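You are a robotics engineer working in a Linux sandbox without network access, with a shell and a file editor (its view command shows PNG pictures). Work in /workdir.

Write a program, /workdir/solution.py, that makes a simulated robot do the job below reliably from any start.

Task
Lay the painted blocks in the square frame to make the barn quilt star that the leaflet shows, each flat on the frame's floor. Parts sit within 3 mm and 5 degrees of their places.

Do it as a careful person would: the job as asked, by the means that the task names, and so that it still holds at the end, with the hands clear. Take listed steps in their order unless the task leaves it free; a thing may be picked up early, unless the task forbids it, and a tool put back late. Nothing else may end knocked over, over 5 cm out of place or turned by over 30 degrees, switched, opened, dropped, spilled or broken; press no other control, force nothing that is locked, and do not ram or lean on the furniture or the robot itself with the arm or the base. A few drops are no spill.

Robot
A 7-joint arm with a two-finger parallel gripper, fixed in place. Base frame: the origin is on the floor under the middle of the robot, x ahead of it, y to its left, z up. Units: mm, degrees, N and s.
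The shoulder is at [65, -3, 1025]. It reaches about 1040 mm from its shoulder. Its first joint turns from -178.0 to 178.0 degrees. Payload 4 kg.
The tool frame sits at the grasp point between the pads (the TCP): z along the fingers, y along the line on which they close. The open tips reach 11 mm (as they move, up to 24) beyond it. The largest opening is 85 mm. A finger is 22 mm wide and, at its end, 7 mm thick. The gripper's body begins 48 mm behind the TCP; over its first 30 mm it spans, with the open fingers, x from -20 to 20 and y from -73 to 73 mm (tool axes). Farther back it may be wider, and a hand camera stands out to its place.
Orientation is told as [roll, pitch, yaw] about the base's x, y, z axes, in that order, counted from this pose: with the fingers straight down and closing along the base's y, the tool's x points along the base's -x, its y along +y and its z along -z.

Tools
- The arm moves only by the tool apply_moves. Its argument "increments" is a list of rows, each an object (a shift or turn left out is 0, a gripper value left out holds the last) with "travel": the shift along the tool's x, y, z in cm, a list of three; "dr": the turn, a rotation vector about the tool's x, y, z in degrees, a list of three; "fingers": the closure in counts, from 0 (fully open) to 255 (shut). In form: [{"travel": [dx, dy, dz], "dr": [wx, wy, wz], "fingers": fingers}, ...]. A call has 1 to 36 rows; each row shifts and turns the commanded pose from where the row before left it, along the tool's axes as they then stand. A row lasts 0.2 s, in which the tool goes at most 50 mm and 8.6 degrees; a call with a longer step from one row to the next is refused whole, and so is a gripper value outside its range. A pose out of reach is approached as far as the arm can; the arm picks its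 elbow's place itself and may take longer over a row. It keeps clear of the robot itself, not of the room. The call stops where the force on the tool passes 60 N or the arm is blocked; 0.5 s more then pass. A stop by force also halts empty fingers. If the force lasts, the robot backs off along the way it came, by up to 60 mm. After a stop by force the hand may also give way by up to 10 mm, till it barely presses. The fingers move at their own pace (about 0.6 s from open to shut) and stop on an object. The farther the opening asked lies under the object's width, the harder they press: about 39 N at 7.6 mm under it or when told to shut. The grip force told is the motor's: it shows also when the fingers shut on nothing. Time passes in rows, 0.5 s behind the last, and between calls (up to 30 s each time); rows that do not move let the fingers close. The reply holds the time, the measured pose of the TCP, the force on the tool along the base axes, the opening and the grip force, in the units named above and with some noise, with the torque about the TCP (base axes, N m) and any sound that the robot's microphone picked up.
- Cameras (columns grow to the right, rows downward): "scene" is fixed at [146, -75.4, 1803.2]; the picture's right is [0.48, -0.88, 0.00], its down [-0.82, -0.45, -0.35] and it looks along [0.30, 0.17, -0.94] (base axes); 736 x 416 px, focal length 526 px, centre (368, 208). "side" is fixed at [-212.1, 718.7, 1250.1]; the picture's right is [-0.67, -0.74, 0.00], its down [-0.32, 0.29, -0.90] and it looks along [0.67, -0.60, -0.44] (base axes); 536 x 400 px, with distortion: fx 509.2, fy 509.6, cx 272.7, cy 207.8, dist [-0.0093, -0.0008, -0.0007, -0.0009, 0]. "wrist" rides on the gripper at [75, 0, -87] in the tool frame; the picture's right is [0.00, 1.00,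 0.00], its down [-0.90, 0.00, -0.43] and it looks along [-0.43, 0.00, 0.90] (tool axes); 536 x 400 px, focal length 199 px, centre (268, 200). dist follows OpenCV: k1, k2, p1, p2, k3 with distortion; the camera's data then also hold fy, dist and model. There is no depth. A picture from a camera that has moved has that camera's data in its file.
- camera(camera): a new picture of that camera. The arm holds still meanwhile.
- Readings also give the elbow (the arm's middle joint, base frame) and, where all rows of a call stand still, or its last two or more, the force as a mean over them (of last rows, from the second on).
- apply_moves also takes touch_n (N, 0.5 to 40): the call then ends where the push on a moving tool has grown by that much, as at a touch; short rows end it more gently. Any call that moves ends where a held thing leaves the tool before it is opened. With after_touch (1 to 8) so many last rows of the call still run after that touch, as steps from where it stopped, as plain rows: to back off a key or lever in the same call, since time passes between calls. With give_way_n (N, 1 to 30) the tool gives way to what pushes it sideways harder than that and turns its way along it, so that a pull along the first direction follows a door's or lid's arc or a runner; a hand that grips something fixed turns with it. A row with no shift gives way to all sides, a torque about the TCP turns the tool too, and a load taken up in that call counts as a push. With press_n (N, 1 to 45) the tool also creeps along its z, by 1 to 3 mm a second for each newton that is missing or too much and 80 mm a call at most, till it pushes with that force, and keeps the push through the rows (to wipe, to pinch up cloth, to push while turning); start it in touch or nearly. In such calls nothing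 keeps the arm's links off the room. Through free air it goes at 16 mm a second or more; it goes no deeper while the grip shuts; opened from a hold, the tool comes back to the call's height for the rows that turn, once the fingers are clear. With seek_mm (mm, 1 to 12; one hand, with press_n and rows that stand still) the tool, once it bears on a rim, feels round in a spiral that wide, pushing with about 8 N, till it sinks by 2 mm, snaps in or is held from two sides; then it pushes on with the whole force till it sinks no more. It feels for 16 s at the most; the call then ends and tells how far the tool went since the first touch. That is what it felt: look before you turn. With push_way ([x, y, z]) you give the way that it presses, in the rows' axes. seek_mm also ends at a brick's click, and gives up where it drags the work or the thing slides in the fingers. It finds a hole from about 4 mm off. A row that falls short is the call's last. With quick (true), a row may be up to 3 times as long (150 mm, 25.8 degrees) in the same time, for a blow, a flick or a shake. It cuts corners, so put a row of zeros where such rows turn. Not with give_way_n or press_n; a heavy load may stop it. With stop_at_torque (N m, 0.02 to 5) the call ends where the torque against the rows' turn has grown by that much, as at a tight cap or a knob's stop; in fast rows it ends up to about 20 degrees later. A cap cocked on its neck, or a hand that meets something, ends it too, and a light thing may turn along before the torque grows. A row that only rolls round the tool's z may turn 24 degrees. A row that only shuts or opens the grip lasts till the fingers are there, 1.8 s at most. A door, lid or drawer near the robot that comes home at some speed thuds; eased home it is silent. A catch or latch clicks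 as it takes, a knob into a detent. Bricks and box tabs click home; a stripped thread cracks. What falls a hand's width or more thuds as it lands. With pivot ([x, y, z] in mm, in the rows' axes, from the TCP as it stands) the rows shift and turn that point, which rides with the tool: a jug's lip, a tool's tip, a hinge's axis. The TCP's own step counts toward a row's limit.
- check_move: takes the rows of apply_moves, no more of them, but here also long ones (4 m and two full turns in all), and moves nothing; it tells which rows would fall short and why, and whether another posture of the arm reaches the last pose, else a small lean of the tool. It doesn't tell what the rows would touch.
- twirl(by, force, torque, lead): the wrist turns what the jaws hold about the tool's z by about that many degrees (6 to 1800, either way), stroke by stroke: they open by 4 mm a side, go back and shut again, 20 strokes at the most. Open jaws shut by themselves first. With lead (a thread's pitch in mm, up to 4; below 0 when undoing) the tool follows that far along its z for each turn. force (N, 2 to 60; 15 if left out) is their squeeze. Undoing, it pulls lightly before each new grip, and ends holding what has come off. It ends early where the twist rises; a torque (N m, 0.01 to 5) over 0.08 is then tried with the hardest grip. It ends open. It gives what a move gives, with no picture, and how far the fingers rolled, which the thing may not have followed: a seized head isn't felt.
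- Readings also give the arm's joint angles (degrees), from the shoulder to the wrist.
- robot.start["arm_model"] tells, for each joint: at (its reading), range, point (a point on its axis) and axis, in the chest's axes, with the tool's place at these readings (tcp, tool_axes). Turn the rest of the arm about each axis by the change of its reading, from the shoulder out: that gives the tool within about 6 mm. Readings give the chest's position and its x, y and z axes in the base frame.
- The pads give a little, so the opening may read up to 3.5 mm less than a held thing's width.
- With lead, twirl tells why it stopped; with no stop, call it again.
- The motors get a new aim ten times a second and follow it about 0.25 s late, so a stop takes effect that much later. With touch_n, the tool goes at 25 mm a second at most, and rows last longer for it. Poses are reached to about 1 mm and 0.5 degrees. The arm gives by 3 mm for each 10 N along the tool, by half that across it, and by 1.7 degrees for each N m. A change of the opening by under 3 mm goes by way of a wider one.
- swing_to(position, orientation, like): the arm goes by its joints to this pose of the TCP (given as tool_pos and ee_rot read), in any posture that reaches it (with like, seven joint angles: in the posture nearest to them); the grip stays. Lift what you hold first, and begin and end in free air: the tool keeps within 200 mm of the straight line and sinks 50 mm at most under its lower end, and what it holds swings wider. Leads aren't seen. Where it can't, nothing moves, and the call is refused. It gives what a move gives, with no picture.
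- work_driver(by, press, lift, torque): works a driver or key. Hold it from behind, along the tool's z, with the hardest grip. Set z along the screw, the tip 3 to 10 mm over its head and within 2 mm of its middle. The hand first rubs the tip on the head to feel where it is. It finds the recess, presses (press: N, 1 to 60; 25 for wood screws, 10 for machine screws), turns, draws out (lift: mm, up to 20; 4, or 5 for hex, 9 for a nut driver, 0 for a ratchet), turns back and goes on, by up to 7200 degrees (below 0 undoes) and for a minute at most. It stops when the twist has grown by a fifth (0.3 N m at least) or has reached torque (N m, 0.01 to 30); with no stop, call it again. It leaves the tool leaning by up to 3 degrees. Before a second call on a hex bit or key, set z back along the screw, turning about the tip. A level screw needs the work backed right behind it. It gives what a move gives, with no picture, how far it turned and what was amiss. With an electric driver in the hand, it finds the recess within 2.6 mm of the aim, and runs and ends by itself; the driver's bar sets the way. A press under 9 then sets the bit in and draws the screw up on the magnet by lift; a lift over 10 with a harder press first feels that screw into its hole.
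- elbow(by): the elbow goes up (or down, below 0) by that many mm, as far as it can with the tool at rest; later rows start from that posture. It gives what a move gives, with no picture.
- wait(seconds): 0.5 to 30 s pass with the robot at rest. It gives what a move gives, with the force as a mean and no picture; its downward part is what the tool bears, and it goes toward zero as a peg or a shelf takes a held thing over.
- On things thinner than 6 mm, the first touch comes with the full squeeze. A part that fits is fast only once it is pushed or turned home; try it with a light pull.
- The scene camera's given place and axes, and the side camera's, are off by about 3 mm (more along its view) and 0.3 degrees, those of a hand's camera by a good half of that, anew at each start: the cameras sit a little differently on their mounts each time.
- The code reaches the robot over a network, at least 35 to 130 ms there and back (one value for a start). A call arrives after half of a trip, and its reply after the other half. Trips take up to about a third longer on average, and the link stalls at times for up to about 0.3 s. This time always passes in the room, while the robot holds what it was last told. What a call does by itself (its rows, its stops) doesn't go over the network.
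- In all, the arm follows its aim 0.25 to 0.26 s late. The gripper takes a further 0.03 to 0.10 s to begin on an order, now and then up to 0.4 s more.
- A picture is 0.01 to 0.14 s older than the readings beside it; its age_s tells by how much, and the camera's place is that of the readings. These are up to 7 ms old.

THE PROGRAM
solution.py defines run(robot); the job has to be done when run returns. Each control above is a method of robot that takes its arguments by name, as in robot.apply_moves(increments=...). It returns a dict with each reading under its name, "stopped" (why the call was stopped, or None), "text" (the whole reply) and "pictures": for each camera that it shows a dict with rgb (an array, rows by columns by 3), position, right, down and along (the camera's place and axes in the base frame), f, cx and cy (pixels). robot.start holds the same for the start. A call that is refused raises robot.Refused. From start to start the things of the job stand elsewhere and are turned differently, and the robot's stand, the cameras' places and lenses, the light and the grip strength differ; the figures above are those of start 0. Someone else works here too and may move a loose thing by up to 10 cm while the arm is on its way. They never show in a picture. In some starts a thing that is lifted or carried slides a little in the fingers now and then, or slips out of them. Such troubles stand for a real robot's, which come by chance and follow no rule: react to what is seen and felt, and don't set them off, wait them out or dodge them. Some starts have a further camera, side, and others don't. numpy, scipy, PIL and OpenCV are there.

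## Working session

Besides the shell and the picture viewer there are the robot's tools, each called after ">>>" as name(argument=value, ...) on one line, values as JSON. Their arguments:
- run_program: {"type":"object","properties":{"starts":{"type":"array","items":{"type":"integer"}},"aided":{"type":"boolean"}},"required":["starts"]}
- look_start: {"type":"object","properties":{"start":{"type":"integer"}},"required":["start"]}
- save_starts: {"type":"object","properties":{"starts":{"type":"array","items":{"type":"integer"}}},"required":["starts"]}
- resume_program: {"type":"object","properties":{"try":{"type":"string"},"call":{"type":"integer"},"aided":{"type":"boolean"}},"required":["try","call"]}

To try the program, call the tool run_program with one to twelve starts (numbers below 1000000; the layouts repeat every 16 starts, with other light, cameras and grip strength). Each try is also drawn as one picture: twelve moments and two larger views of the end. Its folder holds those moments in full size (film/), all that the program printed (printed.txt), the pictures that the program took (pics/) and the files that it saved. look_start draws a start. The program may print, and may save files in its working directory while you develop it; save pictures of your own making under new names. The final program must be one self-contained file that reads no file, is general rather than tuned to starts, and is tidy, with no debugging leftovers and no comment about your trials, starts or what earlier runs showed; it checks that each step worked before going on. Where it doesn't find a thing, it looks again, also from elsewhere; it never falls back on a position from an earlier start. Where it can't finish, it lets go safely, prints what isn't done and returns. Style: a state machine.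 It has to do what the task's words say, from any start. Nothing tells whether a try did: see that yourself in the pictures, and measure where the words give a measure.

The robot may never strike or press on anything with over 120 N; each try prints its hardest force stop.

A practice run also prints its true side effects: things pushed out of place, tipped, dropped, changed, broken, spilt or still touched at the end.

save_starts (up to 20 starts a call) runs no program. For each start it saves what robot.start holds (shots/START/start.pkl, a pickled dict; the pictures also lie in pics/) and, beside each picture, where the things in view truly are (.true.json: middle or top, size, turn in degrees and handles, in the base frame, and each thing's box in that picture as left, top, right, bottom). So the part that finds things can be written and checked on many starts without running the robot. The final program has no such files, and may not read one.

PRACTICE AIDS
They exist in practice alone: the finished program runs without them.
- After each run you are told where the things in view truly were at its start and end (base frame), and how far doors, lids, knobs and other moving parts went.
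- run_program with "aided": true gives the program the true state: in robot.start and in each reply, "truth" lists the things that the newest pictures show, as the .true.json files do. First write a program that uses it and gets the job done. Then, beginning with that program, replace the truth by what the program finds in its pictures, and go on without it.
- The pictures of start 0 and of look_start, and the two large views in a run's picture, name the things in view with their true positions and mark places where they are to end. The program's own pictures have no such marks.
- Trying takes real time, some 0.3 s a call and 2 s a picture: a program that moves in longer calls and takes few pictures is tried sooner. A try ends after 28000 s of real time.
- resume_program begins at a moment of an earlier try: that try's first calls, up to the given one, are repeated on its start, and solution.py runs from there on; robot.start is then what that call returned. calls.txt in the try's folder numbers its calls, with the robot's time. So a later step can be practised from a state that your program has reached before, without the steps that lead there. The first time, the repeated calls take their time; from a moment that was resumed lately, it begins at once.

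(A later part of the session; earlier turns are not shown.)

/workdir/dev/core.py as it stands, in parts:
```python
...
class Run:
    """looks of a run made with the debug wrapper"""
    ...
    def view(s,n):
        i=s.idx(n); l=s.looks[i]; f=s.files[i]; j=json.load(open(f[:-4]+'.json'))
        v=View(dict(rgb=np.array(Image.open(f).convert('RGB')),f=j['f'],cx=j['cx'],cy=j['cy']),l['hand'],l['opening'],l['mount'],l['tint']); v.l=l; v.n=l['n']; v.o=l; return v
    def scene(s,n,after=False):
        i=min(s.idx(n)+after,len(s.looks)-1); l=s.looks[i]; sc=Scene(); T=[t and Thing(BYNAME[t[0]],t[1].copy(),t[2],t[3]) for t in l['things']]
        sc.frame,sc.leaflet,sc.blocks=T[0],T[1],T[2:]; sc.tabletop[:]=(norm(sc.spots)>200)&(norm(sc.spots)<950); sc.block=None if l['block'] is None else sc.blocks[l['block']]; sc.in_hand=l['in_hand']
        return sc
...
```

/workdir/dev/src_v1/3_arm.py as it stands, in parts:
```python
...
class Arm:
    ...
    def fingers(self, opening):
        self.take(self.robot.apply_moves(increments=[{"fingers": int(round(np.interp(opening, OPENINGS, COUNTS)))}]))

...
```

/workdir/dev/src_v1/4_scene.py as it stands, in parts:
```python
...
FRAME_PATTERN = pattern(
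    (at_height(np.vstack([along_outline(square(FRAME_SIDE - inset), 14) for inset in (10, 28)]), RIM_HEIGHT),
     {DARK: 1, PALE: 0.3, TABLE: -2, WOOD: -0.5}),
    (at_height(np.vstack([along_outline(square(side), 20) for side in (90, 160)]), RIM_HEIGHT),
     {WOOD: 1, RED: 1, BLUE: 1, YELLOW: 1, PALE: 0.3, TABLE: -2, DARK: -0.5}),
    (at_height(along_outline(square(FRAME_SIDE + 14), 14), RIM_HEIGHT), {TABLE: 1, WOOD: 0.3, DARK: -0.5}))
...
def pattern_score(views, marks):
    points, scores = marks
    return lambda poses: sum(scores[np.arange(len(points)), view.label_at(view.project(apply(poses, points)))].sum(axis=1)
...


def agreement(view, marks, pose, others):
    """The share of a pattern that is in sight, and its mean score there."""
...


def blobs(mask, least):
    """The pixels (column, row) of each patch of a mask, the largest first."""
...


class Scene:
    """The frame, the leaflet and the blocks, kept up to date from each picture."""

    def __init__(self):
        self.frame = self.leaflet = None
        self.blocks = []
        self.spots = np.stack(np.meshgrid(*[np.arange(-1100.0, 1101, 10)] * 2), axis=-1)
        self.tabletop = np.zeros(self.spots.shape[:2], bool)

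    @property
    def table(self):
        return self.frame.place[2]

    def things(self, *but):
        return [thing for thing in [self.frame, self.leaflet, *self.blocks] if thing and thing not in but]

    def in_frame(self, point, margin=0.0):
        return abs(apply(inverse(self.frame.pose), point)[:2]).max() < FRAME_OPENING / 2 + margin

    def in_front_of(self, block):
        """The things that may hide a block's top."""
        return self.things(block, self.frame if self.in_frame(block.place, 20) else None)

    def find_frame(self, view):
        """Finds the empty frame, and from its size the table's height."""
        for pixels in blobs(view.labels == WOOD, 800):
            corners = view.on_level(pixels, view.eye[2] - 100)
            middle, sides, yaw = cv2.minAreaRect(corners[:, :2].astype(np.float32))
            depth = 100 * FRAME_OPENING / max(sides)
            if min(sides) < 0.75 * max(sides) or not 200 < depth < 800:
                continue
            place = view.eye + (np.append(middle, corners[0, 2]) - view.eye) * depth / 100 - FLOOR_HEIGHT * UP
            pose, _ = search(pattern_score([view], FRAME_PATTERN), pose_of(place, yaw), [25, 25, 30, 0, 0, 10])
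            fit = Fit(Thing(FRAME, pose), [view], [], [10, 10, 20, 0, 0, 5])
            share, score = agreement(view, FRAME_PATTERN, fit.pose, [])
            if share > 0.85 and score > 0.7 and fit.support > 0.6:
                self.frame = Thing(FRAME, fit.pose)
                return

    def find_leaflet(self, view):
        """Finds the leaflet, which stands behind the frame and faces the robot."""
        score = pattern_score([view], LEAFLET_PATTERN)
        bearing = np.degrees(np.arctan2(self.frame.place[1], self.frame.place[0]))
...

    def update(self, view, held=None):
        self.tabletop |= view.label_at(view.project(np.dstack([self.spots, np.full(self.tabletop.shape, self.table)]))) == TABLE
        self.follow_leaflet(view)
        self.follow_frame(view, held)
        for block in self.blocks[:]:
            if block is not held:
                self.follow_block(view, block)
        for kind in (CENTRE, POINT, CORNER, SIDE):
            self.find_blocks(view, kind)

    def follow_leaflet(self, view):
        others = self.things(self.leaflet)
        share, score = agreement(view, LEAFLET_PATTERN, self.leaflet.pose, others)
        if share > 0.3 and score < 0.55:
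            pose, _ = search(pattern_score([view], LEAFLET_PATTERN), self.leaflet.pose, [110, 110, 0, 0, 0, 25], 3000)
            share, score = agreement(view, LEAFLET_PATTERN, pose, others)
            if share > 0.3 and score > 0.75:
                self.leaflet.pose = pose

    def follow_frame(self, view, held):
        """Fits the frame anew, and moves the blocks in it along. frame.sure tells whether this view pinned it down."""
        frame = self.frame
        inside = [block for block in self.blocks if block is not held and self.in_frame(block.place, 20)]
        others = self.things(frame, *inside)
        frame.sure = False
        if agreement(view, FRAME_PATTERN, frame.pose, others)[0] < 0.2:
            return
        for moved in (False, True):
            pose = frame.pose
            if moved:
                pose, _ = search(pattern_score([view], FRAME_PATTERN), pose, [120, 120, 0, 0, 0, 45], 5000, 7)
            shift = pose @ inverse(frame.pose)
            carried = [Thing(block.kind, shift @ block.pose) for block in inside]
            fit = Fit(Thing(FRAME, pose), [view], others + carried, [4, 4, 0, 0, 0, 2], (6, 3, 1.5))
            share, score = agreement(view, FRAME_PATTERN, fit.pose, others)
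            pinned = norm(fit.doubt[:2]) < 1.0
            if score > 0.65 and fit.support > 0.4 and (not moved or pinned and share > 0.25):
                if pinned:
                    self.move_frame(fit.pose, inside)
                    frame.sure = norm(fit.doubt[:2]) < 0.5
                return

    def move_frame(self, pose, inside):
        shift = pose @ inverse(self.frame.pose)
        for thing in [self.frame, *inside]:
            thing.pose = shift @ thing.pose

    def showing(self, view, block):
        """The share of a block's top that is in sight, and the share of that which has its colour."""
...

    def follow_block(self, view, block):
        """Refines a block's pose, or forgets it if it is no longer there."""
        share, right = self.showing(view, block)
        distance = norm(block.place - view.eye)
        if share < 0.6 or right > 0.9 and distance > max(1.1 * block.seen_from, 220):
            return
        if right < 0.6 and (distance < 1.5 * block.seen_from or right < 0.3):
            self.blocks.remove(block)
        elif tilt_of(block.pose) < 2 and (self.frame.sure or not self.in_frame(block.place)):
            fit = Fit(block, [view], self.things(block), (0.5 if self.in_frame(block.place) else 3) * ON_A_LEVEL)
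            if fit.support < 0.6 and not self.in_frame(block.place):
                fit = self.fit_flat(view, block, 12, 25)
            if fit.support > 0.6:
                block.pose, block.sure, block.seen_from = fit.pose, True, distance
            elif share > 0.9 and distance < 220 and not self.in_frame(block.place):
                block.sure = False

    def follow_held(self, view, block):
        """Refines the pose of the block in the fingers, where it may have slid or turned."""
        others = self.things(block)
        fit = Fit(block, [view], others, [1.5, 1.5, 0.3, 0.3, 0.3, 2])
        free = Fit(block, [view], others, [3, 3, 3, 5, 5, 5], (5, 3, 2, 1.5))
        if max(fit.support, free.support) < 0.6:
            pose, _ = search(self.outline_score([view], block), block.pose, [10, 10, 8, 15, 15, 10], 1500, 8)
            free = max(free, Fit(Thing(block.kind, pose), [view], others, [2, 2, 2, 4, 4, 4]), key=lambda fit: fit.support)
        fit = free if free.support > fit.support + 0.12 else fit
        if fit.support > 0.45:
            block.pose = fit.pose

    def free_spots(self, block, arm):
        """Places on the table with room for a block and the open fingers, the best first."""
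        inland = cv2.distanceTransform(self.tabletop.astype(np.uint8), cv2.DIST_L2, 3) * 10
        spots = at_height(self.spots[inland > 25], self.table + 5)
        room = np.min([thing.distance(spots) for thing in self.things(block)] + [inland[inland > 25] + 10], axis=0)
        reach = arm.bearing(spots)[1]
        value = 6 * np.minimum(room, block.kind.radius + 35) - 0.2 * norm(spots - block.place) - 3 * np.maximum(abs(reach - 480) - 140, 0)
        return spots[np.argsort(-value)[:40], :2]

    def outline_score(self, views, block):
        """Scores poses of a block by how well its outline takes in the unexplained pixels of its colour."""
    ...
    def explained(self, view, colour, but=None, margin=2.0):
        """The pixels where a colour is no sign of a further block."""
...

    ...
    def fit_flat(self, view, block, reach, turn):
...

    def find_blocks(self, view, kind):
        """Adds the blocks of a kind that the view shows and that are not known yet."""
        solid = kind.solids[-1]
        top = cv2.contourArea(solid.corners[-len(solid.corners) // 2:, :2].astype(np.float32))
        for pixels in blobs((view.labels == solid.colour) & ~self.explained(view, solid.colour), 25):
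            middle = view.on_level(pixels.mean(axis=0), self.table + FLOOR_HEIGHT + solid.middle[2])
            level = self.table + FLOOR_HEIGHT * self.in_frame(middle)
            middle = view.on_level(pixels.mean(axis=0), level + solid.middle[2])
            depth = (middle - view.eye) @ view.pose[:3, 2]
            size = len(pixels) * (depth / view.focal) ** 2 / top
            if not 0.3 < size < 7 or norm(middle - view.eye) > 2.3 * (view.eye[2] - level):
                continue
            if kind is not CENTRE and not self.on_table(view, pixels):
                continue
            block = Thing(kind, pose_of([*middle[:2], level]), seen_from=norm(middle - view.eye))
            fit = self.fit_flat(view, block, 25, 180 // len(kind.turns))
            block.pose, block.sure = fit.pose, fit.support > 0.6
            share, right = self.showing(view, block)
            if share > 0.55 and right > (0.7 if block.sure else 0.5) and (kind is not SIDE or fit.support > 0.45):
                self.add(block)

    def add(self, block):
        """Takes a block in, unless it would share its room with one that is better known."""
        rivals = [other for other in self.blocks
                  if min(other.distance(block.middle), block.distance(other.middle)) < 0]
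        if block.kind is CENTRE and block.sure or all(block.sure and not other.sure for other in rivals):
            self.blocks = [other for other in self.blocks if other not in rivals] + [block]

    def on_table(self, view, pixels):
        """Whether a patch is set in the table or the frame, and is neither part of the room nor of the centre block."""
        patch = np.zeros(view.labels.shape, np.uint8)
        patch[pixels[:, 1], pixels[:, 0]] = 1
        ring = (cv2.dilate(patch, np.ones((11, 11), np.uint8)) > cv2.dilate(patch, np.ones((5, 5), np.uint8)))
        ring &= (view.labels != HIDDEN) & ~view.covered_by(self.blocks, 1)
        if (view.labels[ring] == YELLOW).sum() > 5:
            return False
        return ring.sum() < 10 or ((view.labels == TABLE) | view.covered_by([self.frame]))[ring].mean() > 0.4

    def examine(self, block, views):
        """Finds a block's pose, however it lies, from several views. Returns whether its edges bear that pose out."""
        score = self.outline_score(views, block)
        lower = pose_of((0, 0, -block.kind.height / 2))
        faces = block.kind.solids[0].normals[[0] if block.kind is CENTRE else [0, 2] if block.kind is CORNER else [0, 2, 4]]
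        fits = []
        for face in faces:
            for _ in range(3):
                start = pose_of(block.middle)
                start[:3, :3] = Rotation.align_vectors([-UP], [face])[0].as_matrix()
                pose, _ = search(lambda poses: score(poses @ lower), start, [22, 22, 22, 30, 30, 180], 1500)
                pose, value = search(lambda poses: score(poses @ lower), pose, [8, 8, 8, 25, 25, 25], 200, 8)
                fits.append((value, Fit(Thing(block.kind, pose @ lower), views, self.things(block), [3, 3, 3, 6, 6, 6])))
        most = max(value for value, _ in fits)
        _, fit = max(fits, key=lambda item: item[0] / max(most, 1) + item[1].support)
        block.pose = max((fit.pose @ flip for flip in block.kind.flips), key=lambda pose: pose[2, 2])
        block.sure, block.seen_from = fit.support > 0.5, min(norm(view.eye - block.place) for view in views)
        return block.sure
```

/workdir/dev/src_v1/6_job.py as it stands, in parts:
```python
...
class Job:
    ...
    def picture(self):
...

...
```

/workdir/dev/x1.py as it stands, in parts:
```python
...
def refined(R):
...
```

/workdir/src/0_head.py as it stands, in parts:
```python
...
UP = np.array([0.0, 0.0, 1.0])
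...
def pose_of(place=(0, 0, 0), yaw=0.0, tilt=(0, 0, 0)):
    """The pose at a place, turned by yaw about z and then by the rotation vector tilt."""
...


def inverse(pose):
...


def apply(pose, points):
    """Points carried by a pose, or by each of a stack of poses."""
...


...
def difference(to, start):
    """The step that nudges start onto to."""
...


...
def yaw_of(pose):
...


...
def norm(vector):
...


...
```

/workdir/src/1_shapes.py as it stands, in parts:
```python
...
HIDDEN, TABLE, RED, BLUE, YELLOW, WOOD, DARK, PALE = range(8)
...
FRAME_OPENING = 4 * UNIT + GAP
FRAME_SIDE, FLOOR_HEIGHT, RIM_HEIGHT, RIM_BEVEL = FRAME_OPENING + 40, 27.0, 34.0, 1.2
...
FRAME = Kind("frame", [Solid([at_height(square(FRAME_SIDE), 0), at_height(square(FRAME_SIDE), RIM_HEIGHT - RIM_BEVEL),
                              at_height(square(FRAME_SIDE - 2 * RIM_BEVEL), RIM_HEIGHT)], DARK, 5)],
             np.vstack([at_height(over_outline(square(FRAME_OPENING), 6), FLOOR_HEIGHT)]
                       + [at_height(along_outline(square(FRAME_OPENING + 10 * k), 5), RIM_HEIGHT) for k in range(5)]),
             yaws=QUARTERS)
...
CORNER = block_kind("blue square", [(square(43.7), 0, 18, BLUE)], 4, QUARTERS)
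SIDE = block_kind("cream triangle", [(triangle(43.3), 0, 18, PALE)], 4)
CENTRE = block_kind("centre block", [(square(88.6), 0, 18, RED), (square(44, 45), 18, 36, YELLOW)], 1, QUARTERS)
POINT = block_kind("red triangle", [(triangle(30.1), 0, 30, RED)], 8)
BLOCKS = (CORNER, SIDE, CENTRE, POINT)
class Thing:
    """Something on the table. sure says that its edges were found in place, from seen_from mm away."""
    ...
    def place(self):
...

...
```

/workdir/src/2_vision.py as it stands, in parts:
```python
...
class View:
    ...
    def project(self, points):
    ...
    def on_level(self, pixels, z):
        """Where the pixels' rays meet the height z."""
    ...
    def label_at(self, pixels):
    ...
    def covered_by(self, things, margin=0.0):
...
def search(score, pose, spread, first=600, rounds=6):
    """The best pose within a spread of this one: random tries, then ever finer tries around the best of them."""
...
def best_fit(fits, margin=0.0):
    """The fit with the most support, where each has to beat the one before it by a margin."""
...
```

```bash
cd /workdir; ls; ls runs 2>/dev/null | tail -20; cat dev/core.py; cat dev/tr.sh; cat dev/w5.py dev/w6.py
```

```text
build.sh
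dev
pics
runs
shots
solution.py
src
start0
v
005_start1
006_start0
006_start3
006_start5
007_start5
008_start3
009_start4
009_start9
010_start10
010_start4
011_start2
012_start0
012_start1
012_start3
012_start4
012_start5
012_start6
012_start7
012_start8
013_start5
import glob,pickle,sys,time,json
exec(''.join(open(f).read() for f in sorted(glob.glob('/workdir/src/[0-9]*.py'))))
np.set_printoptions(precision=2,suppress=True,linewidth=170)
NOM=np.eye(4); NOM[:3,:3]=np.array([[0,1,0],[-0.9028,0,-0.43],[-0.43,0,0.9028]]).T; NOM[:3,3]=[75,0,-87.5]
def hand_of(o):
    p=np.eye(4); p[:3,:3]=Rotation.from_euler('xyz',o['ee_rot'],degrees=True).as_matrix(); p[:3,3]=o['tool_pos']; return p@FINGERS_DOWN
def load(run,mount=NOM):
    L=pickle.load(open(f'/workdir/runs/{run}/log.pkl','rb')); out=[]
    for t,o in L:
        if o.get('pictures') and 'wrist' in o['pictures']:
            v=View(o['pictures']['wrist'],hand_of(o),o['opening'],mount,np.array([-0.05,-0.22])); v.tag=t; v.o=o; out.append(v)
    return out
KIND={'square quilt frame':FRAME,'blue square block':CORNER,'large cream triangle':SIDE,'small red triangle':POINT}
def truth(v):
    return [Thing(KIND[t['name']],pose_of(np.array(t['centre'])-[0,0,KIND[t['name']].height/2],t['yaw'])) for t in v.o['truth'] if t['name'] in KIND]
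PAL=np.array([[0,0,0],[0,160,0],[255,0,0],[0,0,255],[255,255,0],[200,130,60],[80,80,80],[240,240,240]],np.uint8)
def draw(v,things,s=1,im=None):
    im=cv2.resize(v.rgb.astype(np.uint8) if im is None else im,None,fx=s,fy=s,interpolation=cv2.INTER_CUBIC)
    for t in things:
        for so in t.kind.solids:
            P=apply(t.pose,so.corners); uv=(v.project(P)+.5)*s-.5; ok=(P-v.eye)@v.pose[:3,2]>5
            fac=(so.normals@apply(inverse(t.pose),v.eye)>so.offsets)
            for i,j in so.edges:
                onf=(abs(so.normals@so.corners[i]-so.offsets)<1e-3)&(abs(so.normals@so.corners[j]-so.offsets)<1e-3)
                if ok[i] and ok[j] and (fac&onf).any(): cv2.line(im,tuple(np.rint(uv[i]*8).astype(int).tolist()),tuple(np.rint(uv[j]*8).astype(int).tolist()),(0,255,255),1,cv2.LINE_AA,3)
    return im
def sheet(ims,n=3,name='b'):
    ims=list(ims)
    while len(ims)%n: ims.append(ims[0]*0)
    cv2.imwrite(f'/workdir/v/{name}.png',np.vstack([np.hstack(ims[i:i+n]) for i in range(0,len(ims),n)])[...,::-1])
from PIL import Image
BYNAME={k.name:k for k in (FRAME,LEAFLET,*BLOCKS)}
class Run:
    """looks of a run made with the debug wrapper"""
    def __init__(s,run):
        s.dir=glob.glob(f'/workdir/runs/{run}*')[0]; d=pickle.load(open(s.dir+'/dev.pkl','rb')); s.looks=d['looks']; s.log=d['log']
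        s.files=sorted(glob.glob(s.dir+'/pics/*_wrist.png'))[1:]; s.ns=[l['n'] for l in s.looks]
    def idx(s,n): return int(np.argmin(abs(np.array(s.ns)-n)))
    def view(s,n):
        i=s.idx(n); l=s.looks[i]; f=s.files[i]; j=json.load(open(f[:-4]+'.json'))
        v=View(dict(rgb=np.array(Image.open(f).convert('RGB')),f=j['f'],cx=j['cx'],cy=j['cy']),l['hand'],l['opening'],l['mount'],l['tint']); v.l=l; v.n=l['n']; v.o=l; return v
    def scene(s,n,after=False):
        i=min(s.idx(n)+after,len(s.looks)-1); l=s.looks[i]; sc=Scene(); T=[t and Thing(BYNAME[t[0]],t[1].copy(),t[2],t[3]) for t in l['things']]
        sc.frame,sc.leaflet,sc.blocks=T[0],T[1],T[2:]; sc.tabletop[:]=(norm(sc.spots)>200)&(norm(sc.spots)<950); sc.block=None if l['block'] is None else sc.blocks[l['block']]; sc.in_hand=l['in_hand']
        return sc
    def show(s,ns,scale=1,n=3,after=True,name='b',crop=None,lines=True):
        ims=[]
        for k in ns:
            v=s.view(k); sc=s.scene(k,after)
            if sc.in_hand is not None and sc.block: sc.block.pose=v.hand@sc.in_hand
            im=draw(v,sc.things() if lines else [],scale)
            if crop: im=np.ascontiguousarray(im[int(crop[1]*scale):int(crop[3]*scale),int(crop[0]*scale):int(crop[2]*scale)])
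            cv2.putText(im,str(v.n),(5,20),0,.7,(255,255,0),2); ims.append(im)
        sheet(ims,n,name)
class FakeRobot:
    class Refused(Exception): pass
    def __init__(s,n): s.start=pickle.load(open(f'/workdir/shots/{n%16}/start.pkl','rb'))
def job_at(R,n,after=False):
    j=Job(FakeRobot(int(R.dir.split('start')[-1]))); j.scene=R.scene(n,after); l=R.looks[R.idx(n)]; j.arm.aim=j.arm.pose=l['hand'].copy(); j.mount=l['mount']; j.block=j.scene.block; j.in_hand=j.scene.in_hand; return j
#!/bin/bash
# condensed trace: tr.sh run [from-call] [to-call]
f=$(ls -d /workdir/runs/$1*|head -1)/trace.txt
awk -v a=${2:-0} -v b=${3:-99999} '$1>=a && $1<=b || $1!~/^[0-9]+$/' $f | grep -v -E ' (carry|check|insert) t' | sed -e 's/stop stopped in row [0-9]*: the force on the tool changed by as much as was asked; the commanded pos*/touch/' -e 's/  */ /g' -e '/ grasp /s/ \[.*//' | cut -c1-150
from core import *
# when do laid blocks truly move?
SL=star()
def errs(T,fr):
    out={}
    for k,t in enumerate(T):
        if t['name'] in KIND and 'frame' not in t['name']:
            b=Thing(KIND[t['name']],pose_of(np.array(t['centre'])-[0,0,KIND[t['name']].height/2],t['yaw']))
            for i,sl in enumerate(SL):
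                if sl.kind is b.kind:
                    e=sl.error(fr,b)
                    if norm(e[:2])<7 and abs(e[2])<1.5 and abs(e[5])<20: out[i]=(np.array([*t['centre'][:2],t['yaw']]),e[[0,1,5]])
    return out
for run in sys.argv[1:]:
    R=Run(run); print(run); prev={}; fr=R.scene(R.ns[-1]).frame
    for l in R.looks:
        if l['n']<30: continue
        out=[]
        for i,(p,e) in errs(l['truth'],fr).items():
            if i not in prev or norm(wrap(p-prev[i])*[1,1,.7])>1.3: out.append('%s%d%s'%(SL[i].kind.name[:2],i,np.round(e,1).tolist())); prev[i]=p
        if out: print('  ',l['n'],' '.join(out).replace(', ',','))
from core import *
for run in sys.argv[1:]:
    R=Run(run); E=[]; big=[]
    for i,l in enumerate(R.looks[:-1]):
        nx=R.looks[i+1]
        if l['in_hand'] is None or l['block'] is None or l['truth'] is None: continue
        if nx['in_hand'] is None: continue
        k=BYNAME[l['things'][2+l['block']][0]]; est=l['hand']@nx['in_hand']; mid=apply(est,[0,0,k.height/2])
        c=[t for t in l['truth'] if KIND.get(t['name']) is k and norm(np.array(t['centre'])-mid)<12]
        if not c: continue
        e=np.r_[l['hand'][:3,:3].T@(mid-c[0]['centre']),wrap(yaw_of(est)-c[0]['yaw'],90),tilt_of(est)]; E.append(e)
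        if norm(e[:3])>1.8 or abs(e[3])>1.5: big.append((l['n'],k.name[:3],e.round(1).tolist()))
    E=np.array(E); print(run,len(E),'mean',E.mean(0),'sd',E.std(0)); print('    ',str(big[:7]).replace(', ',','))
```

View /workdir/start0/pics/000_scene.png

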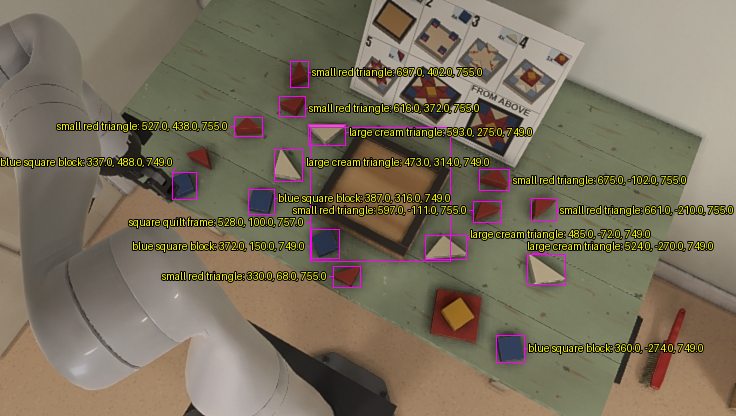

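```bash
cd /workdir; ls runs/012_start6 | head -20; ls runs/012_start6/film; cat runs/012_start6/printed.txt | head; dev/tr.sh 012_start6 | head -90
```

```text
calls.txt
dev.pkl
film
film.png
pics
printed.txt
solution.py
trace.txt
00_0s.png
01_31s.png
02_69s.png
03_92s.png
04_130s.png
05_168s.png
06_234s.png
07_290s.png
08_398s.png
09_492s.png
10_644s.png
11_695s.png
The star is laid.
0 begin t0
2 find_frame t10
4 find_leaflet t11
6 feel_floor t12
8 frame moved [1.8 0.4 0.0]
10 touch [403.2, 54.3, 790.6] [0.0, 0.5, 0.9]
12 calibrate t25
20 mount [73.9 0.0 -82.8] frame [402.5 56.6 739.8 1.6]
20 survey t41
22 frame moved [1.5 1.5 0.0]
24 frame moved [-1.6 -1.3 -0.0]
26 approach t52 blue [373.4 248.2 739.8 28.2 0.0]
28 frame moved [-0.2 -1.7 0.1]
28 grasp t56 slot 0 direct w44 lean 0 cost 0 open 56
48 touch [467.3, 126.3, 799.4] [-1.0, 0.9, 0.7]
48 release t76 blue [467.5 125.6 777.3 1.5 0.2]
52 PLACED 0 [0.6 0.5 0.0 0.0 0.0 -0.3] True True
52 approach t80 blue [326.4 -275.8 739.8 -8.8 0.0]
54 grasp t84 slot 1 direct w44 lean 0 cost 0 open 56
68 touch [333.8, 121.7, 799.2] [-0.3, -0.2, 1.2]
68 release t100 blue [334.6 121.7 778.3 1.7 0.4]
72 PLACED 1 [1.0 0.2 0.0 0.0 0.0 0.2] True True
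72 approach t104 blue [660.2 322.3 739.8 21.4 0.0]
74 grasp t108 slot 2 direct w44 lean 0 cost 0 open 56
96 touch [337.6, -12.8, 799.3] [0.0, -1.0, -0.2]
96 release t133 blue [338.0 -14.2 776.0 -88.1 0.2]
100 PLACED 2 [-0.1 -0.2 0.0 0.0 0.0 -0.5] True True
100 approach t137 blue [363.5 493.7 739.8 21.8 0.0]
102 grasp t142 slot 3 direct w44 lean 0 cost 0 open 56
123 touch [473.0, -8.4, 798.7] [0.3, -0.3, -0.3]
123 release t165 blue [470.0 -9.3 778.4 1.4 0.2]
127 PLACED 3 [1.3 -0.1 0.0 0.0 0.0 0.0] True True
127 approach t169 crea [454.6 -106.2 739.8 -0.5 0.0]
129 grasp t171 slot 4 direct w43 lean 0 cost 0 open 55
148 touch [470.7, 58.2, 799.0] [-0.4, -0.3, -0.3]
148 release t192 crea [469.0 58.6 788.0 91.4 0.4]
152 PLACED 4 [0.6 -0.3 0.0 0.0 0.0 -0.4] True True
152 approach t196 crea [526.8 247.3 739.8 -165.0 0.0]
154 grasp t200 slot 5 direct w43 lean 0 cost 0 open 55
178 touch [401.1, 124.4, 799.8] [0.5, 0.3, 0.6]
178 release t224 crea [400.2 124.6 789.0 -178.3 0.3]
182 PLACED 5 [0.7 -0.1 0.0 0.0 0.0 0.6] True True
182 approach t228 crea [394.1 404.2 739.8 -45.1 0.0]
184 grasp t233 slot 6 direct w43 lean 0 cost 0 open 55
208 touch [334.5, 54.8, 799.8] [0.8, 0.2, 0.1]
208 release t259 crea [335.9 53.0 788.7 -88.1 0.4]
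212 PLACED 6 [-0.5 -0.6 0.0 0.0 0.0 -0.1] True True
212 approach t262 crea [551.1 -348.7 739.8 -128.4 0.0]
214 grasp t270 slot 7 direct w43 lean 0 cost 0 open 55
238 touch [406.0, -11.1, 799.5] [0.2, 0.3, -0.6]
238 release t296 crea [403.1 -10.5 787.7 1.7 0.3]
242 PLACED 7 [0.5 -0.0 0.0 0.0 0.0 0.1] True True
242 approach t300 cent [321.9 -156.3 739.8 5.6 0.0]
244 grasp t303 slot 8 direct w44 lean 0 cost 0 open 56
266 touch [402.7, 56.2, 812.3] [0.0, 0.6, 0.4]
266 release t326 cent [402.6 56.0 788.5 91.6 0.4]
270 PLACED 8 [-0.2 -0.4 0.0 0.0 0.0 -0.0] True True
270 approach t330 red [591.2 101.1 739.8 -62.8 0.0]
272 grasp t334 slot 9 direct w30 lean 0 cost 0 open 42
289 touch [458.6, 92.3, 812.7] [-0.4, -0.5, 0.5]
289 release t355 red [457.4 91.9 788.1 46.5 0.4]
293 PLACED 9 [1.0 0.3 0.0 0.0 0.0 -0.7] True True
293 approach t359 red [660.9 27.6 739.8 106.7 0.0]
295 grasp t364 slot 10 direct w30 lean 0 cost 40 open 42
315 touch [435.0, 114.9, 830.9] [0.1, 0.2, -0.4]
331 touch [435.4, 115.8, 830.9] [0.6, 0.0, -0.6]
344 touch [435.9, 115.6, 831.2] [-0.5, 0.1, -0.2]
360 touch [434.1, 114.7, 830.9] [-0.8, -0.4, -0.1]
384 release t455 red [433.6 114.3 800.9 -133.3 0.2]
388 PLACED 10 [0.2 0.5 0.0 0.0 0.0 1.7] True True
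388 approach t458 red [566.0 -185.1 739.8 95.6 0.0]
390 grasp t463 slot 11 direct w30 lean 0 cost 0 open 42
413 touch [368.4, 110.5, 812.9] [0.4, 0.1, -0.3]
413 release t489 red [367.3 110.8 800.8 136.7 0.3]
417 PLACED 11 [1.0 -0.9 0.0 0.0 0.0 0.0] True True
417 approach t493 red [293.7 331.4 739.8 -126.1 0.0]
419 grasp t496 slot 12 direct w58 lean 0 cost 3 open 70
438 touch [332.9, 76.5, 807.8] [0.1, -0.5, 0.2]
438 release t518 red [344.6 87.6 800.9 -43.2 0.4]
442 PLACED 12 [-0.7 0.4 0.0 0.0 0.0 0.2] True True
442 approach t522 red [533.3 430.9 739.8 -118.6 0.0]
444 grasp t527 slot 13 direct w30 lean 0 cost 0 open 42
464 touch [347.4, 22.2, 812.8] [0.2, -0.9, 0.5]
464 release t550 red [345.8 22.2 801.2 -133.7 0.2]
468 PLACED 13 [-0.9 0.7 0.0 0.0 0.0 0.0] True True
468 approach t554 red [627.0 415.6 739.8 -43.2 0.0]
470 grasp t559 slot 14 direct w58 lean 0 cost 3 open 70
495 touch [381.9, -12.3, 807.6] [0.1, 0.3, -0.4]
495 release t588 red [370.6 -0.2 800.5 46.6 0.5]
499 PLACED 14 [-0.8 -0.4 0.0 0.0 0.0 0.7] True True
```

View /workdir/runs/012_start6/film.png

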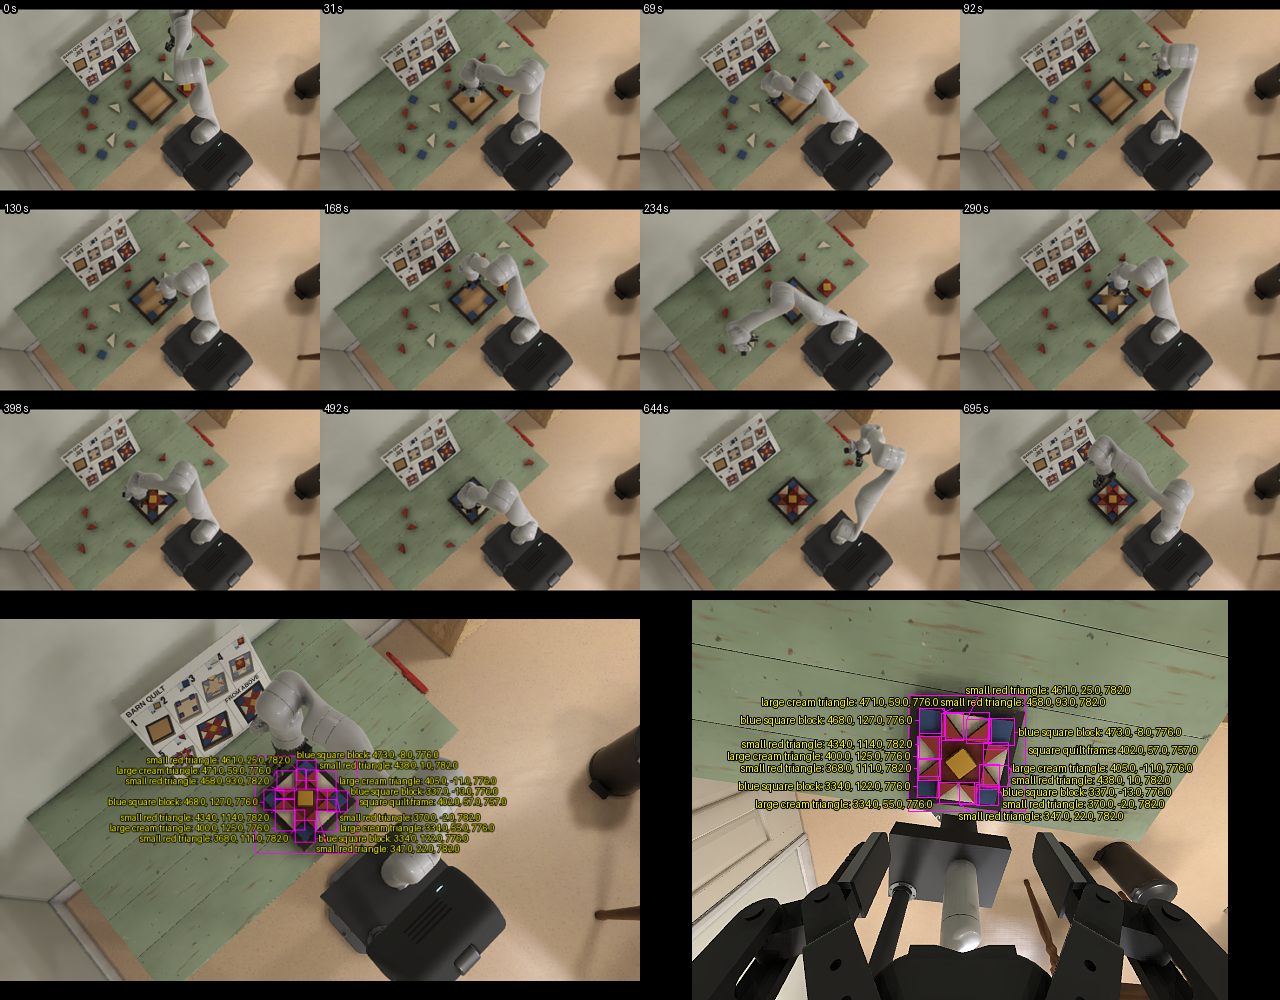

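```bash
cd /workdir; dev/tr.sh 012_start6 | tail -32; python dev/w5.py 2>/dev/null; cd dev; python w5.py 012_start6 012_start7
```

```text
499 PLACED 14 [-0.8 -0.4 0.0 0.0 0.0 0.7] True True
499 approach t591 red [469.1 562.9 739.8 -28.7 0.0]
501 grasp t598 slot 15 direct w30 lean 0 cost 0 open 42
528 touch [438.2, 0.5, 812.4] [0.3, 0.8, 0.5]
528 release t628 red [438.4 1.0 800.0 -43.3 0.4]
532 PLACED 15 [0.5 -0.6 0.0 0.0 0.0 -0.6] True True
532 examine t632 red [348.4 -378.4 739.8 12.0 0.0]
538 approach t644 red [352.3 -383.9 739.4 -122.9 0.7]
540 grasp t648 slot 16 direct w30 lean 0 cost 40 open 42
549 in hand [-0.1 0.8 -0.0 -0.1 0.2 1.2]
565 release t675 red [460.4 24.8 799.6 136.3 0.3]
569 PLACED 16 [0.6 -1.0 0.0 0.0 0.0 -0.1] True True
569 inspect t679
575 final blue [0.6 0.7 0.0]
575 final blue [0.8 0.0 0.5]
575 final blue [-0.4 0.3 -0.1]
575 final blue [0.7 0.2 0.1]
575 final crea [0.8 0.1 0.0]
575 final crea [-0.8 0.8 0.1]
575 final crea [-0.8 0.5 0.0]
575 final crea [0.5 -0.0 -0.3]
575 final cent [-0.1 0.1 0.7]
575 final red [0.3 1.2 -0.7]
575 final red [0.3 0.0 1.2]
575 final red [0.9 -0.6 0.6]
575 final red [-1.0 0.7 0.3]
575 final red [-0.4 0.6 0.1]
575 final red [-0.8 -0.8 0.6]
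575 final red [0.3 -0.0 -1.0]
575 final red [0.7 -0.7 -0.0]
575 finish t691
576 end {'step': 130, "feeling for the frame's floor": 1, 'calibrating the camera': 1, 'searching the table': 1, 'going for a block': 17, 'carrying a 
012_start6
   52 bl0[-0.7,0.4,0.5]
   72 bl1[1.2,-0.0,0.5]
   100 bl2[0.6,-0.1,0.5]
   127 bl3[1.7,1.3,0.5]
   152 cr4[1.2,-0.1,-0.5]
   182 cr5[0.8,-0.1,0.5]
   212 cr6[-0.3,-0.5,0.5]
   242 cr7[1.2,0.4,0.5]
   293 re9[0.4,1.6,-0.5]
   317 bl0[0.3,1.4,0.5]
   362 cr5[-1.2,0.9,0.5]
   388 re10[-0.1,0.3,1.5]
   417 re11[1.0,-0.9,0.5]
   468 re13[0.5,0.7,0.5]
   499 re14[0.0,-1.0,0.5]
   532 re15[0.9,0.2,-0.5]
   569 re16[1.7,0.7,0.5]
012_start7
   57 bl0[-0.8,-0.6,-0.3]
   84 bl1[1.1,-0.2,-0.3]
   108 bl2[-0.3,0.7,0.7]
   131 bl3[-0.2,-0.7,-0.3]
   163 cr4[0.3,-0.2,-0.3]
   191 cr5[0.7,-0.1,-0.3]
   218 cr6[0.7,-0.7,0.7]
   248 cr7[0.2,-0.8,-0.3]
   297 re9[-0.1,-1.3,-0.3]
   355 cr5[-1.3,0.9,-0.3]
   376 re10[-1.3,-0.2,-2.3]
   405 re11[1.8,-0.5,-0.3]
   437 re12[-1.3,-0.7,-0.3]
   473 cr6[-1.3,0.3,-0.3]
   512 re13[-1.0,1.4,0.7]
   543 re14[0.2,-0.7,-0.3]
   623 re16[1.2,-0.2,-1.3]
```

```bash
cd /workdir; cat > /tmp/edit4.py <<'EOF'
s=open('src/4_scene.py').read()
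def rep(a,b,new):
    global s
    i=s.index(a); j=s.index(b,i) if b else len(s)
    s=s[:i]+new+s[j:]
rep('class Scene:','    def find_frame','''class Scene:
    """The frame, the leaflet and the blocks, kept up to date from each picture."""

    def __init__(self):
        self.frame = self.leaflet = None
        self.frame_lost = False
        self.blocks = []
        self.spots = np.stack(np.meshgrid(*[np.arange(-1100.0, 1101, 10)] * 2), axis=-1)
        self.tabletop = np.zeros(self.spots.shape[:2], bool)

    @property
    def table(self):
        return self.frame.place[2]

    def things(self, *but):
        return [thing for thing in [self.frame, self.leaflet, *self.blocks] if thing and thing not in but]

    def missing(self):
        return [kind for kind in BLOCKS if sum(block.kind is kind and block.sure for block in self.blocks) < kind.count]

    def in_frame(self, point, margin=0.0):
        return abs(apply(inverse(self.frame.pose), point)[:2]).max() < FRAME_OPENING / 2 + margin

    def in_front_of(self, block):
        """The things that may hide a block's top."""
        return self.things(block, self.frame if self.in_frame(block.place, 20) else None)

    def flattened(self, pose):
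        """The pose set flat on the table or on the frame's floor."""
        return pose_of([*pose[:2, 3], self.table + FLOOR_HEIGHT * self.in_frame(pose[:3, 3])], yaw_of(pose))

    def lies_flat(self, block):
        return norm(difference(block.pose, self.flattened(block.pose))) < 0.5

''')
rep('    def update(','    def follow_leaflet','''    def update(self, view, held=None):
        self.tabletop |= view.label_at(view.project(np.dstack([self.spots, np.full(self.tabletop.shape, self.table)]))) == TABLE
        self.follow_leaflet(view)
        self.follow_frame(view, held)
        if self.frame_lost:
            return
        for block in self.blocks[:]:
            if block is not held:
                self.follow_block(view, block)
        for kind in (CENTRE, POINT, CORNER, SIDE):
            self.find_blocks(view, kind)

''')
rep('    def follow_frame(','    def move_frame','''    def follow_frame(self, view, held):
        """Fits the frame anew, and moves the blocks in it along. frame.sure tells whether this view pinned it down."""
        frame = self.frame
        inside = [block for block in self.blocks if block is not held and self.in_frame(block.place, 20)]
        others = self.things(frame, *inside)
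        frame.sure = False
        expected, found = agreement(view, FRAME_PATTERN, frame.pose, others)
        if expected < 0.2:
            return
        for moved in (False, True):
            pose = frame.pose
            if moved:
                pose, _ = search(pattern_score([view], FRAME_PATTERN), pose, [120, 120, 0, 0, 0, 45], 5000, 7)
            shift = pose @ inverse(frame.pose)
            carried = [Thing(block.kind, shift @ block.pose) for block in inside]
            fit = Fit(Thing(FRAME, pose), [view], others + carried, [4, 4, 0, 0, 0, 2], (6, 3, 1.5))
            share, score = agreement(view, FRAME_PATTERN, fit.pose, others)
            pinned = norm(fit.doubt[:2]) < 1.0
            if score > 0.65 and fit.support > 0.4 and (not moved or pinned and share > 0.25):
                if pinned:
                    self.move_frame(fit.pose, inside)
                    frame.sure, self.frame_lost = norm(fit.doubt[:2]) < 0.5, False
                return
        self.frame_lost |= found < 0.45

''')
rep('    def follow_block(','    def free_spots','''    def follow_block(self, view, block):
        """Refines a block's pose, or forgets it if it is no longer there."""
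        share, right = self.showing(view, block)
        distance, laid = norm(block.place - view.eye), self.in_frame(block.place)
        if share < 0.6 or right > 0.9 and distance > max(1.1 * block.seen_from, 220):
            return
        if right < 0.6 and (distance < 1.5 * block.seen_from or right < 0.3):
            self.blocks.remove(block)
        elif self.lies_flat(block) and (self.frame.sure or not laid):
            others = self.things(block)
            fit = Fit(block, [view], others, (0.7 if laid else 3) * ON_A_LEVEL)
            if fit.support < 0.7:
                wider = Fit(block, [view], others, 3 * ON_A_LEVEL, (6, 3, 1.5)) if laid else self.fit_flat(view, block, 12, 25)
                fit = best_fit([fit, wider], 0.1)
            if fit.support > self.SURE:
                block.pose, block.sure, block.seen_from = fit.pose, True, distance
            elif share > 0.9 and distance < 220 and fit.support < (0.35 if laid else 0.5):
                block.sure = False

    def follow_held(self, view, block):
        """Refines the pose of the block in the fingers. Returns whether it has slid or turned there."""
        others = self.things(block)
        level = Fit(block, [view], others, [1.5, 1.5, 0.3, 0.3, 0.3, 2])
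        fit = level
        if level.support < 0.75:
            fit = best_fit([level, Fit(block, [view], others, [3, 3, 3, 5, 5, 5], (5, 3, 2, 1.5))], 0.3)
        if fit.support < 0.45:
            pose, _ = search(self.outline_score([view], block), block.pose, [10, 10, 8, 15, 15, 10], 1500, 8)
            fit = best_fit([fit, Fit(Thing(block.kind, pose), [view], others, [2, 2, 2, 4, 4, 4])], 0.2)
        if fit.support < 0.4:
            return True
        step, block.pose = difference(fit.pose, block.pose), fit.pose
        return fit is not level or norm(step[:3]) > 1.3 or norm(step[3:]) > 2.5

''')
s=s.replace('''    """The frame, the leaflet and the blocks, kept up to date from each picture."""

''','''    """The frame, the leaflet and the blocks, kept up to date from each picture."""

    SURE = 0.58

''')
rep('    def find_blocks(','    def on_table','''    def find_blocks(self, view, kind):
        """Adds the blocks of a kind that the view shows and that are not known yet."""
        solid = kind.solids[-1]
        top = cv2.contourArea(solid.corners[-len(solid.corners) // 2:, :2].astype(np.float32))
        for pixels in blobs((view.labels == solid.colour) & ~self.explained(view, solid.colour), 25):
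            middle = view.on_level(pixels.mean(axis=0), self.table + FLOOR_HEIGHT + solid.middle[2])
            level = self.table + FLOOR_HEIGHT * self.in_frame(middle)
            middle = view.on_level(pixels.mean(axis=0), level + solid.middle[2])
            depth = (middle - view.eye) @ view.pose[:3, 2]
            size = len(pixels) * (depth / view.focal) ** 2 / top
            if not 0.3 < size < 7 or norm(middle - view.eye) > 2.3 * (view.eye[2] - level):
                continue
            if kind is not CENTRE and not self.on_table(view, pixels):
                continue
            block = Thing(kind, pose_of([*middle[:2], level]), seen_from=norm(middle - view.eye))
            fit = self.fit_flat(view, block, 25, 180 // len(kind.turns))
            block.pose, block.sure = fit.pose, fit.support > self.SURE
            share, right = self.showing(view, block)
            if share > 0.55 and right > (0.7 if block.sure else 0.5) and (kind is not SIDE or self.stands_alone(view, block)):
                self.add(block)

    def add(self, block):
        """Takes a block in, unless it is a doubtful one too many or would share its room with one that is better known."""
        rivals = [other for other in self.blocks
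                  if min(other.distance(block.middle), block.distance(other.middle)) < 0.5]
        if not block.sure and block.kind not in self.missing():
            return
        if block.kind is CENTRE and block.sure or all(block.sure and not other.sure for other in rivals):
            self.blocks = [other for other in self.blocks if other not in rivals] + [block]

    def stands_alone(self, view, block):
        """Whether a pale block is more than a corner of some larger pale surface."""
        ring = view.covered_by([block], 6) & ~view.covered_by([block], 2.5) & (view.labels != HIDDEN)
        ring &= ~view.covered_by([self.leaflet, self.frame] + [other for other in self.blocks if other.kind is SIDE])
        return (view.labels[ring] == PALE).sum() <= 0.3 * ring.sum()

''')
rep('    def examine(',None,'''    def refit(self, block, views):
        """Fits a block in several views: flat, unless its edges clearly say otherwise."""
        others = self.things(block)
        free = Fit(block, views, others, [3, 3, 3, 6, 6, 6], (4, 2, 1.5))
        free.pose = max((free.pose @ flip for flip in block.kind.flips), key=lambda pose: pose[2, 2])
        flat = Fit(Thing(block.kind, self.flattened(free.pose)), views, others, 3 * ON_A_LEVEL)
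        step = difference(free.pose, flat.pose)
        fit = flat if abs(step[2]) < 2.5 and norm(step[3:5]) < 4 else best_fit([flat, free], 0.1)
        block.pose, block.sure = fit.pose, fit.support > 0.45
        block.seen_from = min(norm(view.eye - block.place) for view in views)

    def measure(self, views):
        """Fits the frame and the blocks in it in several views at once."""
        inside = [block for block in self.blocks if self.in_frame(block.place, 20)]
        self.move_frame(Fit(self.frame, views, self.things(self.frame), 2 * ON_A_LEVEL).pose, inside)
        for block in inside:
            self.refit(block, views)

    def examine(self, block, views):
        """Finds a block's pose from several views, however it lies."""
        score = self.outline_score(views, block)
        lower = pose_of((0, 0, -block.kind.height / 2))
        faces = block.kind.solids[0].normals[[0] if block.kind is CENTRE else [0, 2] if block.kind is CORNER else [0, 2, 4]]
        poses = [block.pose]
        for face in np.repeat(faces, 3, axis=0):
            start = pose_of(block.middle)
            start[:3, :3] = Rotation.align_vectors([-UP], [face])[0].as_matrix()
            pose, _ = search(lambda poses: score(poses @ lower), start, [22, 22, 22, 30, 30, 180], 1500)
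            poses.append(search(lambda poses: score(poses @ lower), pose, [8, 8, 8, 25, 25, 25], 200, 8)[0] @ lower)
        fits = [Fit(Thing(block.kind, pose), views, self.things(block), [3, 3, 3, 6, 6, 6]) for pose in poses]
        values = score(np.array([fit.pose for fit in fits]))
        block.pose = fits[np.argmax(values / max(values.max(), 1) + [fit.support for fit in fits])].pose
        self.refit(block, views)
''')
open('src/4_scene.py','w').write(s)
EOF
python /tmp/edit4.py; cat dev/x1.py | head -30; sed -n 1,3p runs/012_start6/calls.txt
```

```text
from core import *
# in-hand tracking replay with the mount refined over many views
def refined(R):
    V=[R.view(n) for n in R.ns if 12<n<=26]; s=R.scene(22); m,p,sup=fit_mount(s.frame,V,[s.leaflet],R.looks[-1]['mount']); return m
if __name__=='__main__':
  for run in sys.argv[1:]:
    R=Run(run); m=refined(R); ref=None; E=[]; out=[]; S=[]
    for i,l in enumerate(R.looks[:-1]):
        if l['in_hand'] is None or l['block'] is None: ref=None; continue
        v=R.view(l['n']); v.aim(m); s=R.scene(l['n']); b=s.block; first=ref is None
        if first: ref=l['in_hand']
        b.pose=v.hand@ref; o=s.things(b)
        f=Fit(b,[v],o,1.5*ON_A_LEVEL); g=Fit(b,[v],o,[3,3,3,5,5,5],(5,3,2,1.5)); d=difference(f.pose,b.pose); d[:3]=v.hand[:3,:3].T@d[:3]
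        S.append((f.support,g.support-f.support))
        if not first:
            E.append(d[[0,1,5]])
            if norm(d[:2])>1.1 or abs(d[5])>1.5 or g.support-f.support>.15 or f.support<.6: out.append('%d %s %.2f %.2f %s'%(l['n'],b.kind.name[:3],f.support,g.support,d[[0,1,5]].round(1)))
        ref=inverse(v.hand)@best_fit([f,g],.25).pose
    print(run,m[:3,3],'sd',np.std(E,0),'support',np.percentile(np.array(S)[:,0],[5,50])); print('   ','; '.join(out))
1 1.6 s apply_moves
2 9.5 s swing_to
3 10.7 s apply_moves
```

```bash
cd /workdir/dev; cat > r1.py <<'EOF'
from x1 import *
# one-step replay of Scene.update / follow_held
for run in sys.argv[1:]:
    R=Run(run); m=refined(R); out=[]; unsure=0; fs=[]; first=True; n=0; t0=time.time(); ref=None
    for i,l in enumerate(R.looks[:-1]):
        if l['n']<21: continue
        v=R.view(l['n']); v.aim(m); s=R.scene(l['n']); b=s.block if l['in_hand'] is not None else None; n+=1
        if b:
            b.pose=v.hand@(l['in_hand'] if ref is None else ref); sl=s.follow_held(v,b)
            if sl and ref is not None: out.append('%d slid'%l['n'])
            ref=inverse(v.hand)@b.pose
        else: ref=None
        before={id(x):(x,x.sure) for x in s.blocks}
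        e,f=agreement(v,FRAME_PATTERN,s.frame.pose,s.things(s.frame,*[x for x in s.blocks if x is not b and s.in_frame(x.place,20)]))
        if e>=.2: fs.append(f)
        s.update(v,b)
        if s.frame_lost: out.append('%d LOST %.2f'%(l['n'],f))
        if b and s.in_frame(b.place) and not s.frame.sure: out.append('%d fr?'%l['n'])
        for x in s.blocks:
            if id(x) not in before:
                if l['n']>28: out.append('%d +%s%s%s'%(l['n'],x.kind.name[:3],x.place[:2].round().astype(int),'' if x.sure else '?'))
            elif before[id(x)][1] and not x.sure: out.append('%d ?%s'%(l['n'],x.kind.name[:3]+'L'*int(s.in_frame(x.place))))
        for x,_ in before.values():
            if x not in s.blocks: out.append('%d -%s%s'%(l['n'],x.kind.name[:3],x.place[:2].round().astype(int)))
    print(run,n,'min frame score',np.sort(fs)[:3],'%.2fs'%((time.time()-t0)/n)); print('   ','; '.join(out)[:900])
EOF
(python r1.py 012_start0 012_start1 012_start3 012_start4 > /tmp/a.txt &  python r1.py 012_start5 012_start6 012_start7 012_start8 > /tmp/b.txt; wait); cat /tmp/a.txt /tmp/b.txt
```

```text
012_start0 149 min frame score [0.7  0.7  0.71] 0.28s
    76 +cre[ 279 -167]?; 87 +blu[ 400 -235]; 230 +cre[ 282 -126]?; 238 +cre[ 281 -127]?; 251 +cre[ 289 -128]?; 259 +cre[ 288 -129]?; 267 +cre[ 289 -129]?; 275 +cre[ 288 -129]?; 283 +cre[ 288 -129]?; 291 +cre[ 289 -130]?; 299 +cre[ 288 -129]?; 328 +cre[599 106]; 578 slid
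012_start1 139 min frame score [0.77 0.78 0.81] 0.21s
    118 +cre[ 229 -308]?; 414 +cre[232 205]; 508 +red[ 676 -351]; 508 -red[ 620 -384]; 679 -cre[538  79]; 688 +cre[538  79]; 690 +cre[532  81]; 692 +cre[531  81]
012_start3 173 min frame score [0.45 0.64 0.69] 0.22s
    32 +red[866 336]; 32 -cre[933  89]; 84 -cre[ 37 426]; 166 -cre[787 -56]; 182 -cen[483 218]; 200 +cen[482 219]; 238 -cre[231 241]; 238 -cre[278 200]; 240 -cre[231 241]; 242 +cre[336 127]; 244 ?cre; 246 -cre[278 200]; 248 -cre[278 200]; 254 -cre[142 321]; 256 -cre[142 321]; 260 -cre[336 127]; 264 -cre[466  -3]; 266 -cre[400  54]; 270 -cre[466  -3]; 280 -cre[ 15 457]; 280 -cre[-88 551]; 289 -cre[857  16]; 293 ?cre; 293 -cre[907  64]; 297 -cre[857  16]; 303 -cre[819 -24]; 309 -cre[789 -54]; 313 -cre[467  -7]; 313 -cre[ 586 -123]; 347 ?cre; 368 -cre[467  -7]; 405 -cre[146 318]; 433 -cen[483 219]; 520 -cre[128 344]; 608 LOST 0.45; 617 -cre[183 281]; 619 -cre[183 281]
012_start4 197 min frame score [0.63 0.63 0.64] 0.14s
    54 +cre[235 276]; 149 -cen[ 326 -137]; 149 -cen[ 326 -137]
012_start5 133 min frame score [0.69 0.71 0.75] 0.34s
    69 -cen[373 -97]; 81 +cen[374 -95]; 92 +cre[ 533 -101]; 92 -cre[ 527 -123]; 688 -cen[374 -97]
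012_start6 118 min frame score [0.59 0.66 0.77] 0.22s
    72 +cre[262 150]; 244 +cre[265 -38]; 540 +cre[ 414 -492]; 544 +cre[ 309 -487]; 573 +cre[264 117]
012_start7 125 min frame score [0.6  0.65 0.76] 0.21s
    419 +cre[225 -99]; 454 +cre[ 228 -161]
012_start8 126 min frame score [0.64 0.74 0.76] 0.23s
    225 +cre[332 143]; 328 slid; 335 slid; 337 slid; 418 -red[392 152]; 423 +red[391 153]; 448 -red[209 779]; 599 +cre[213 263]
```

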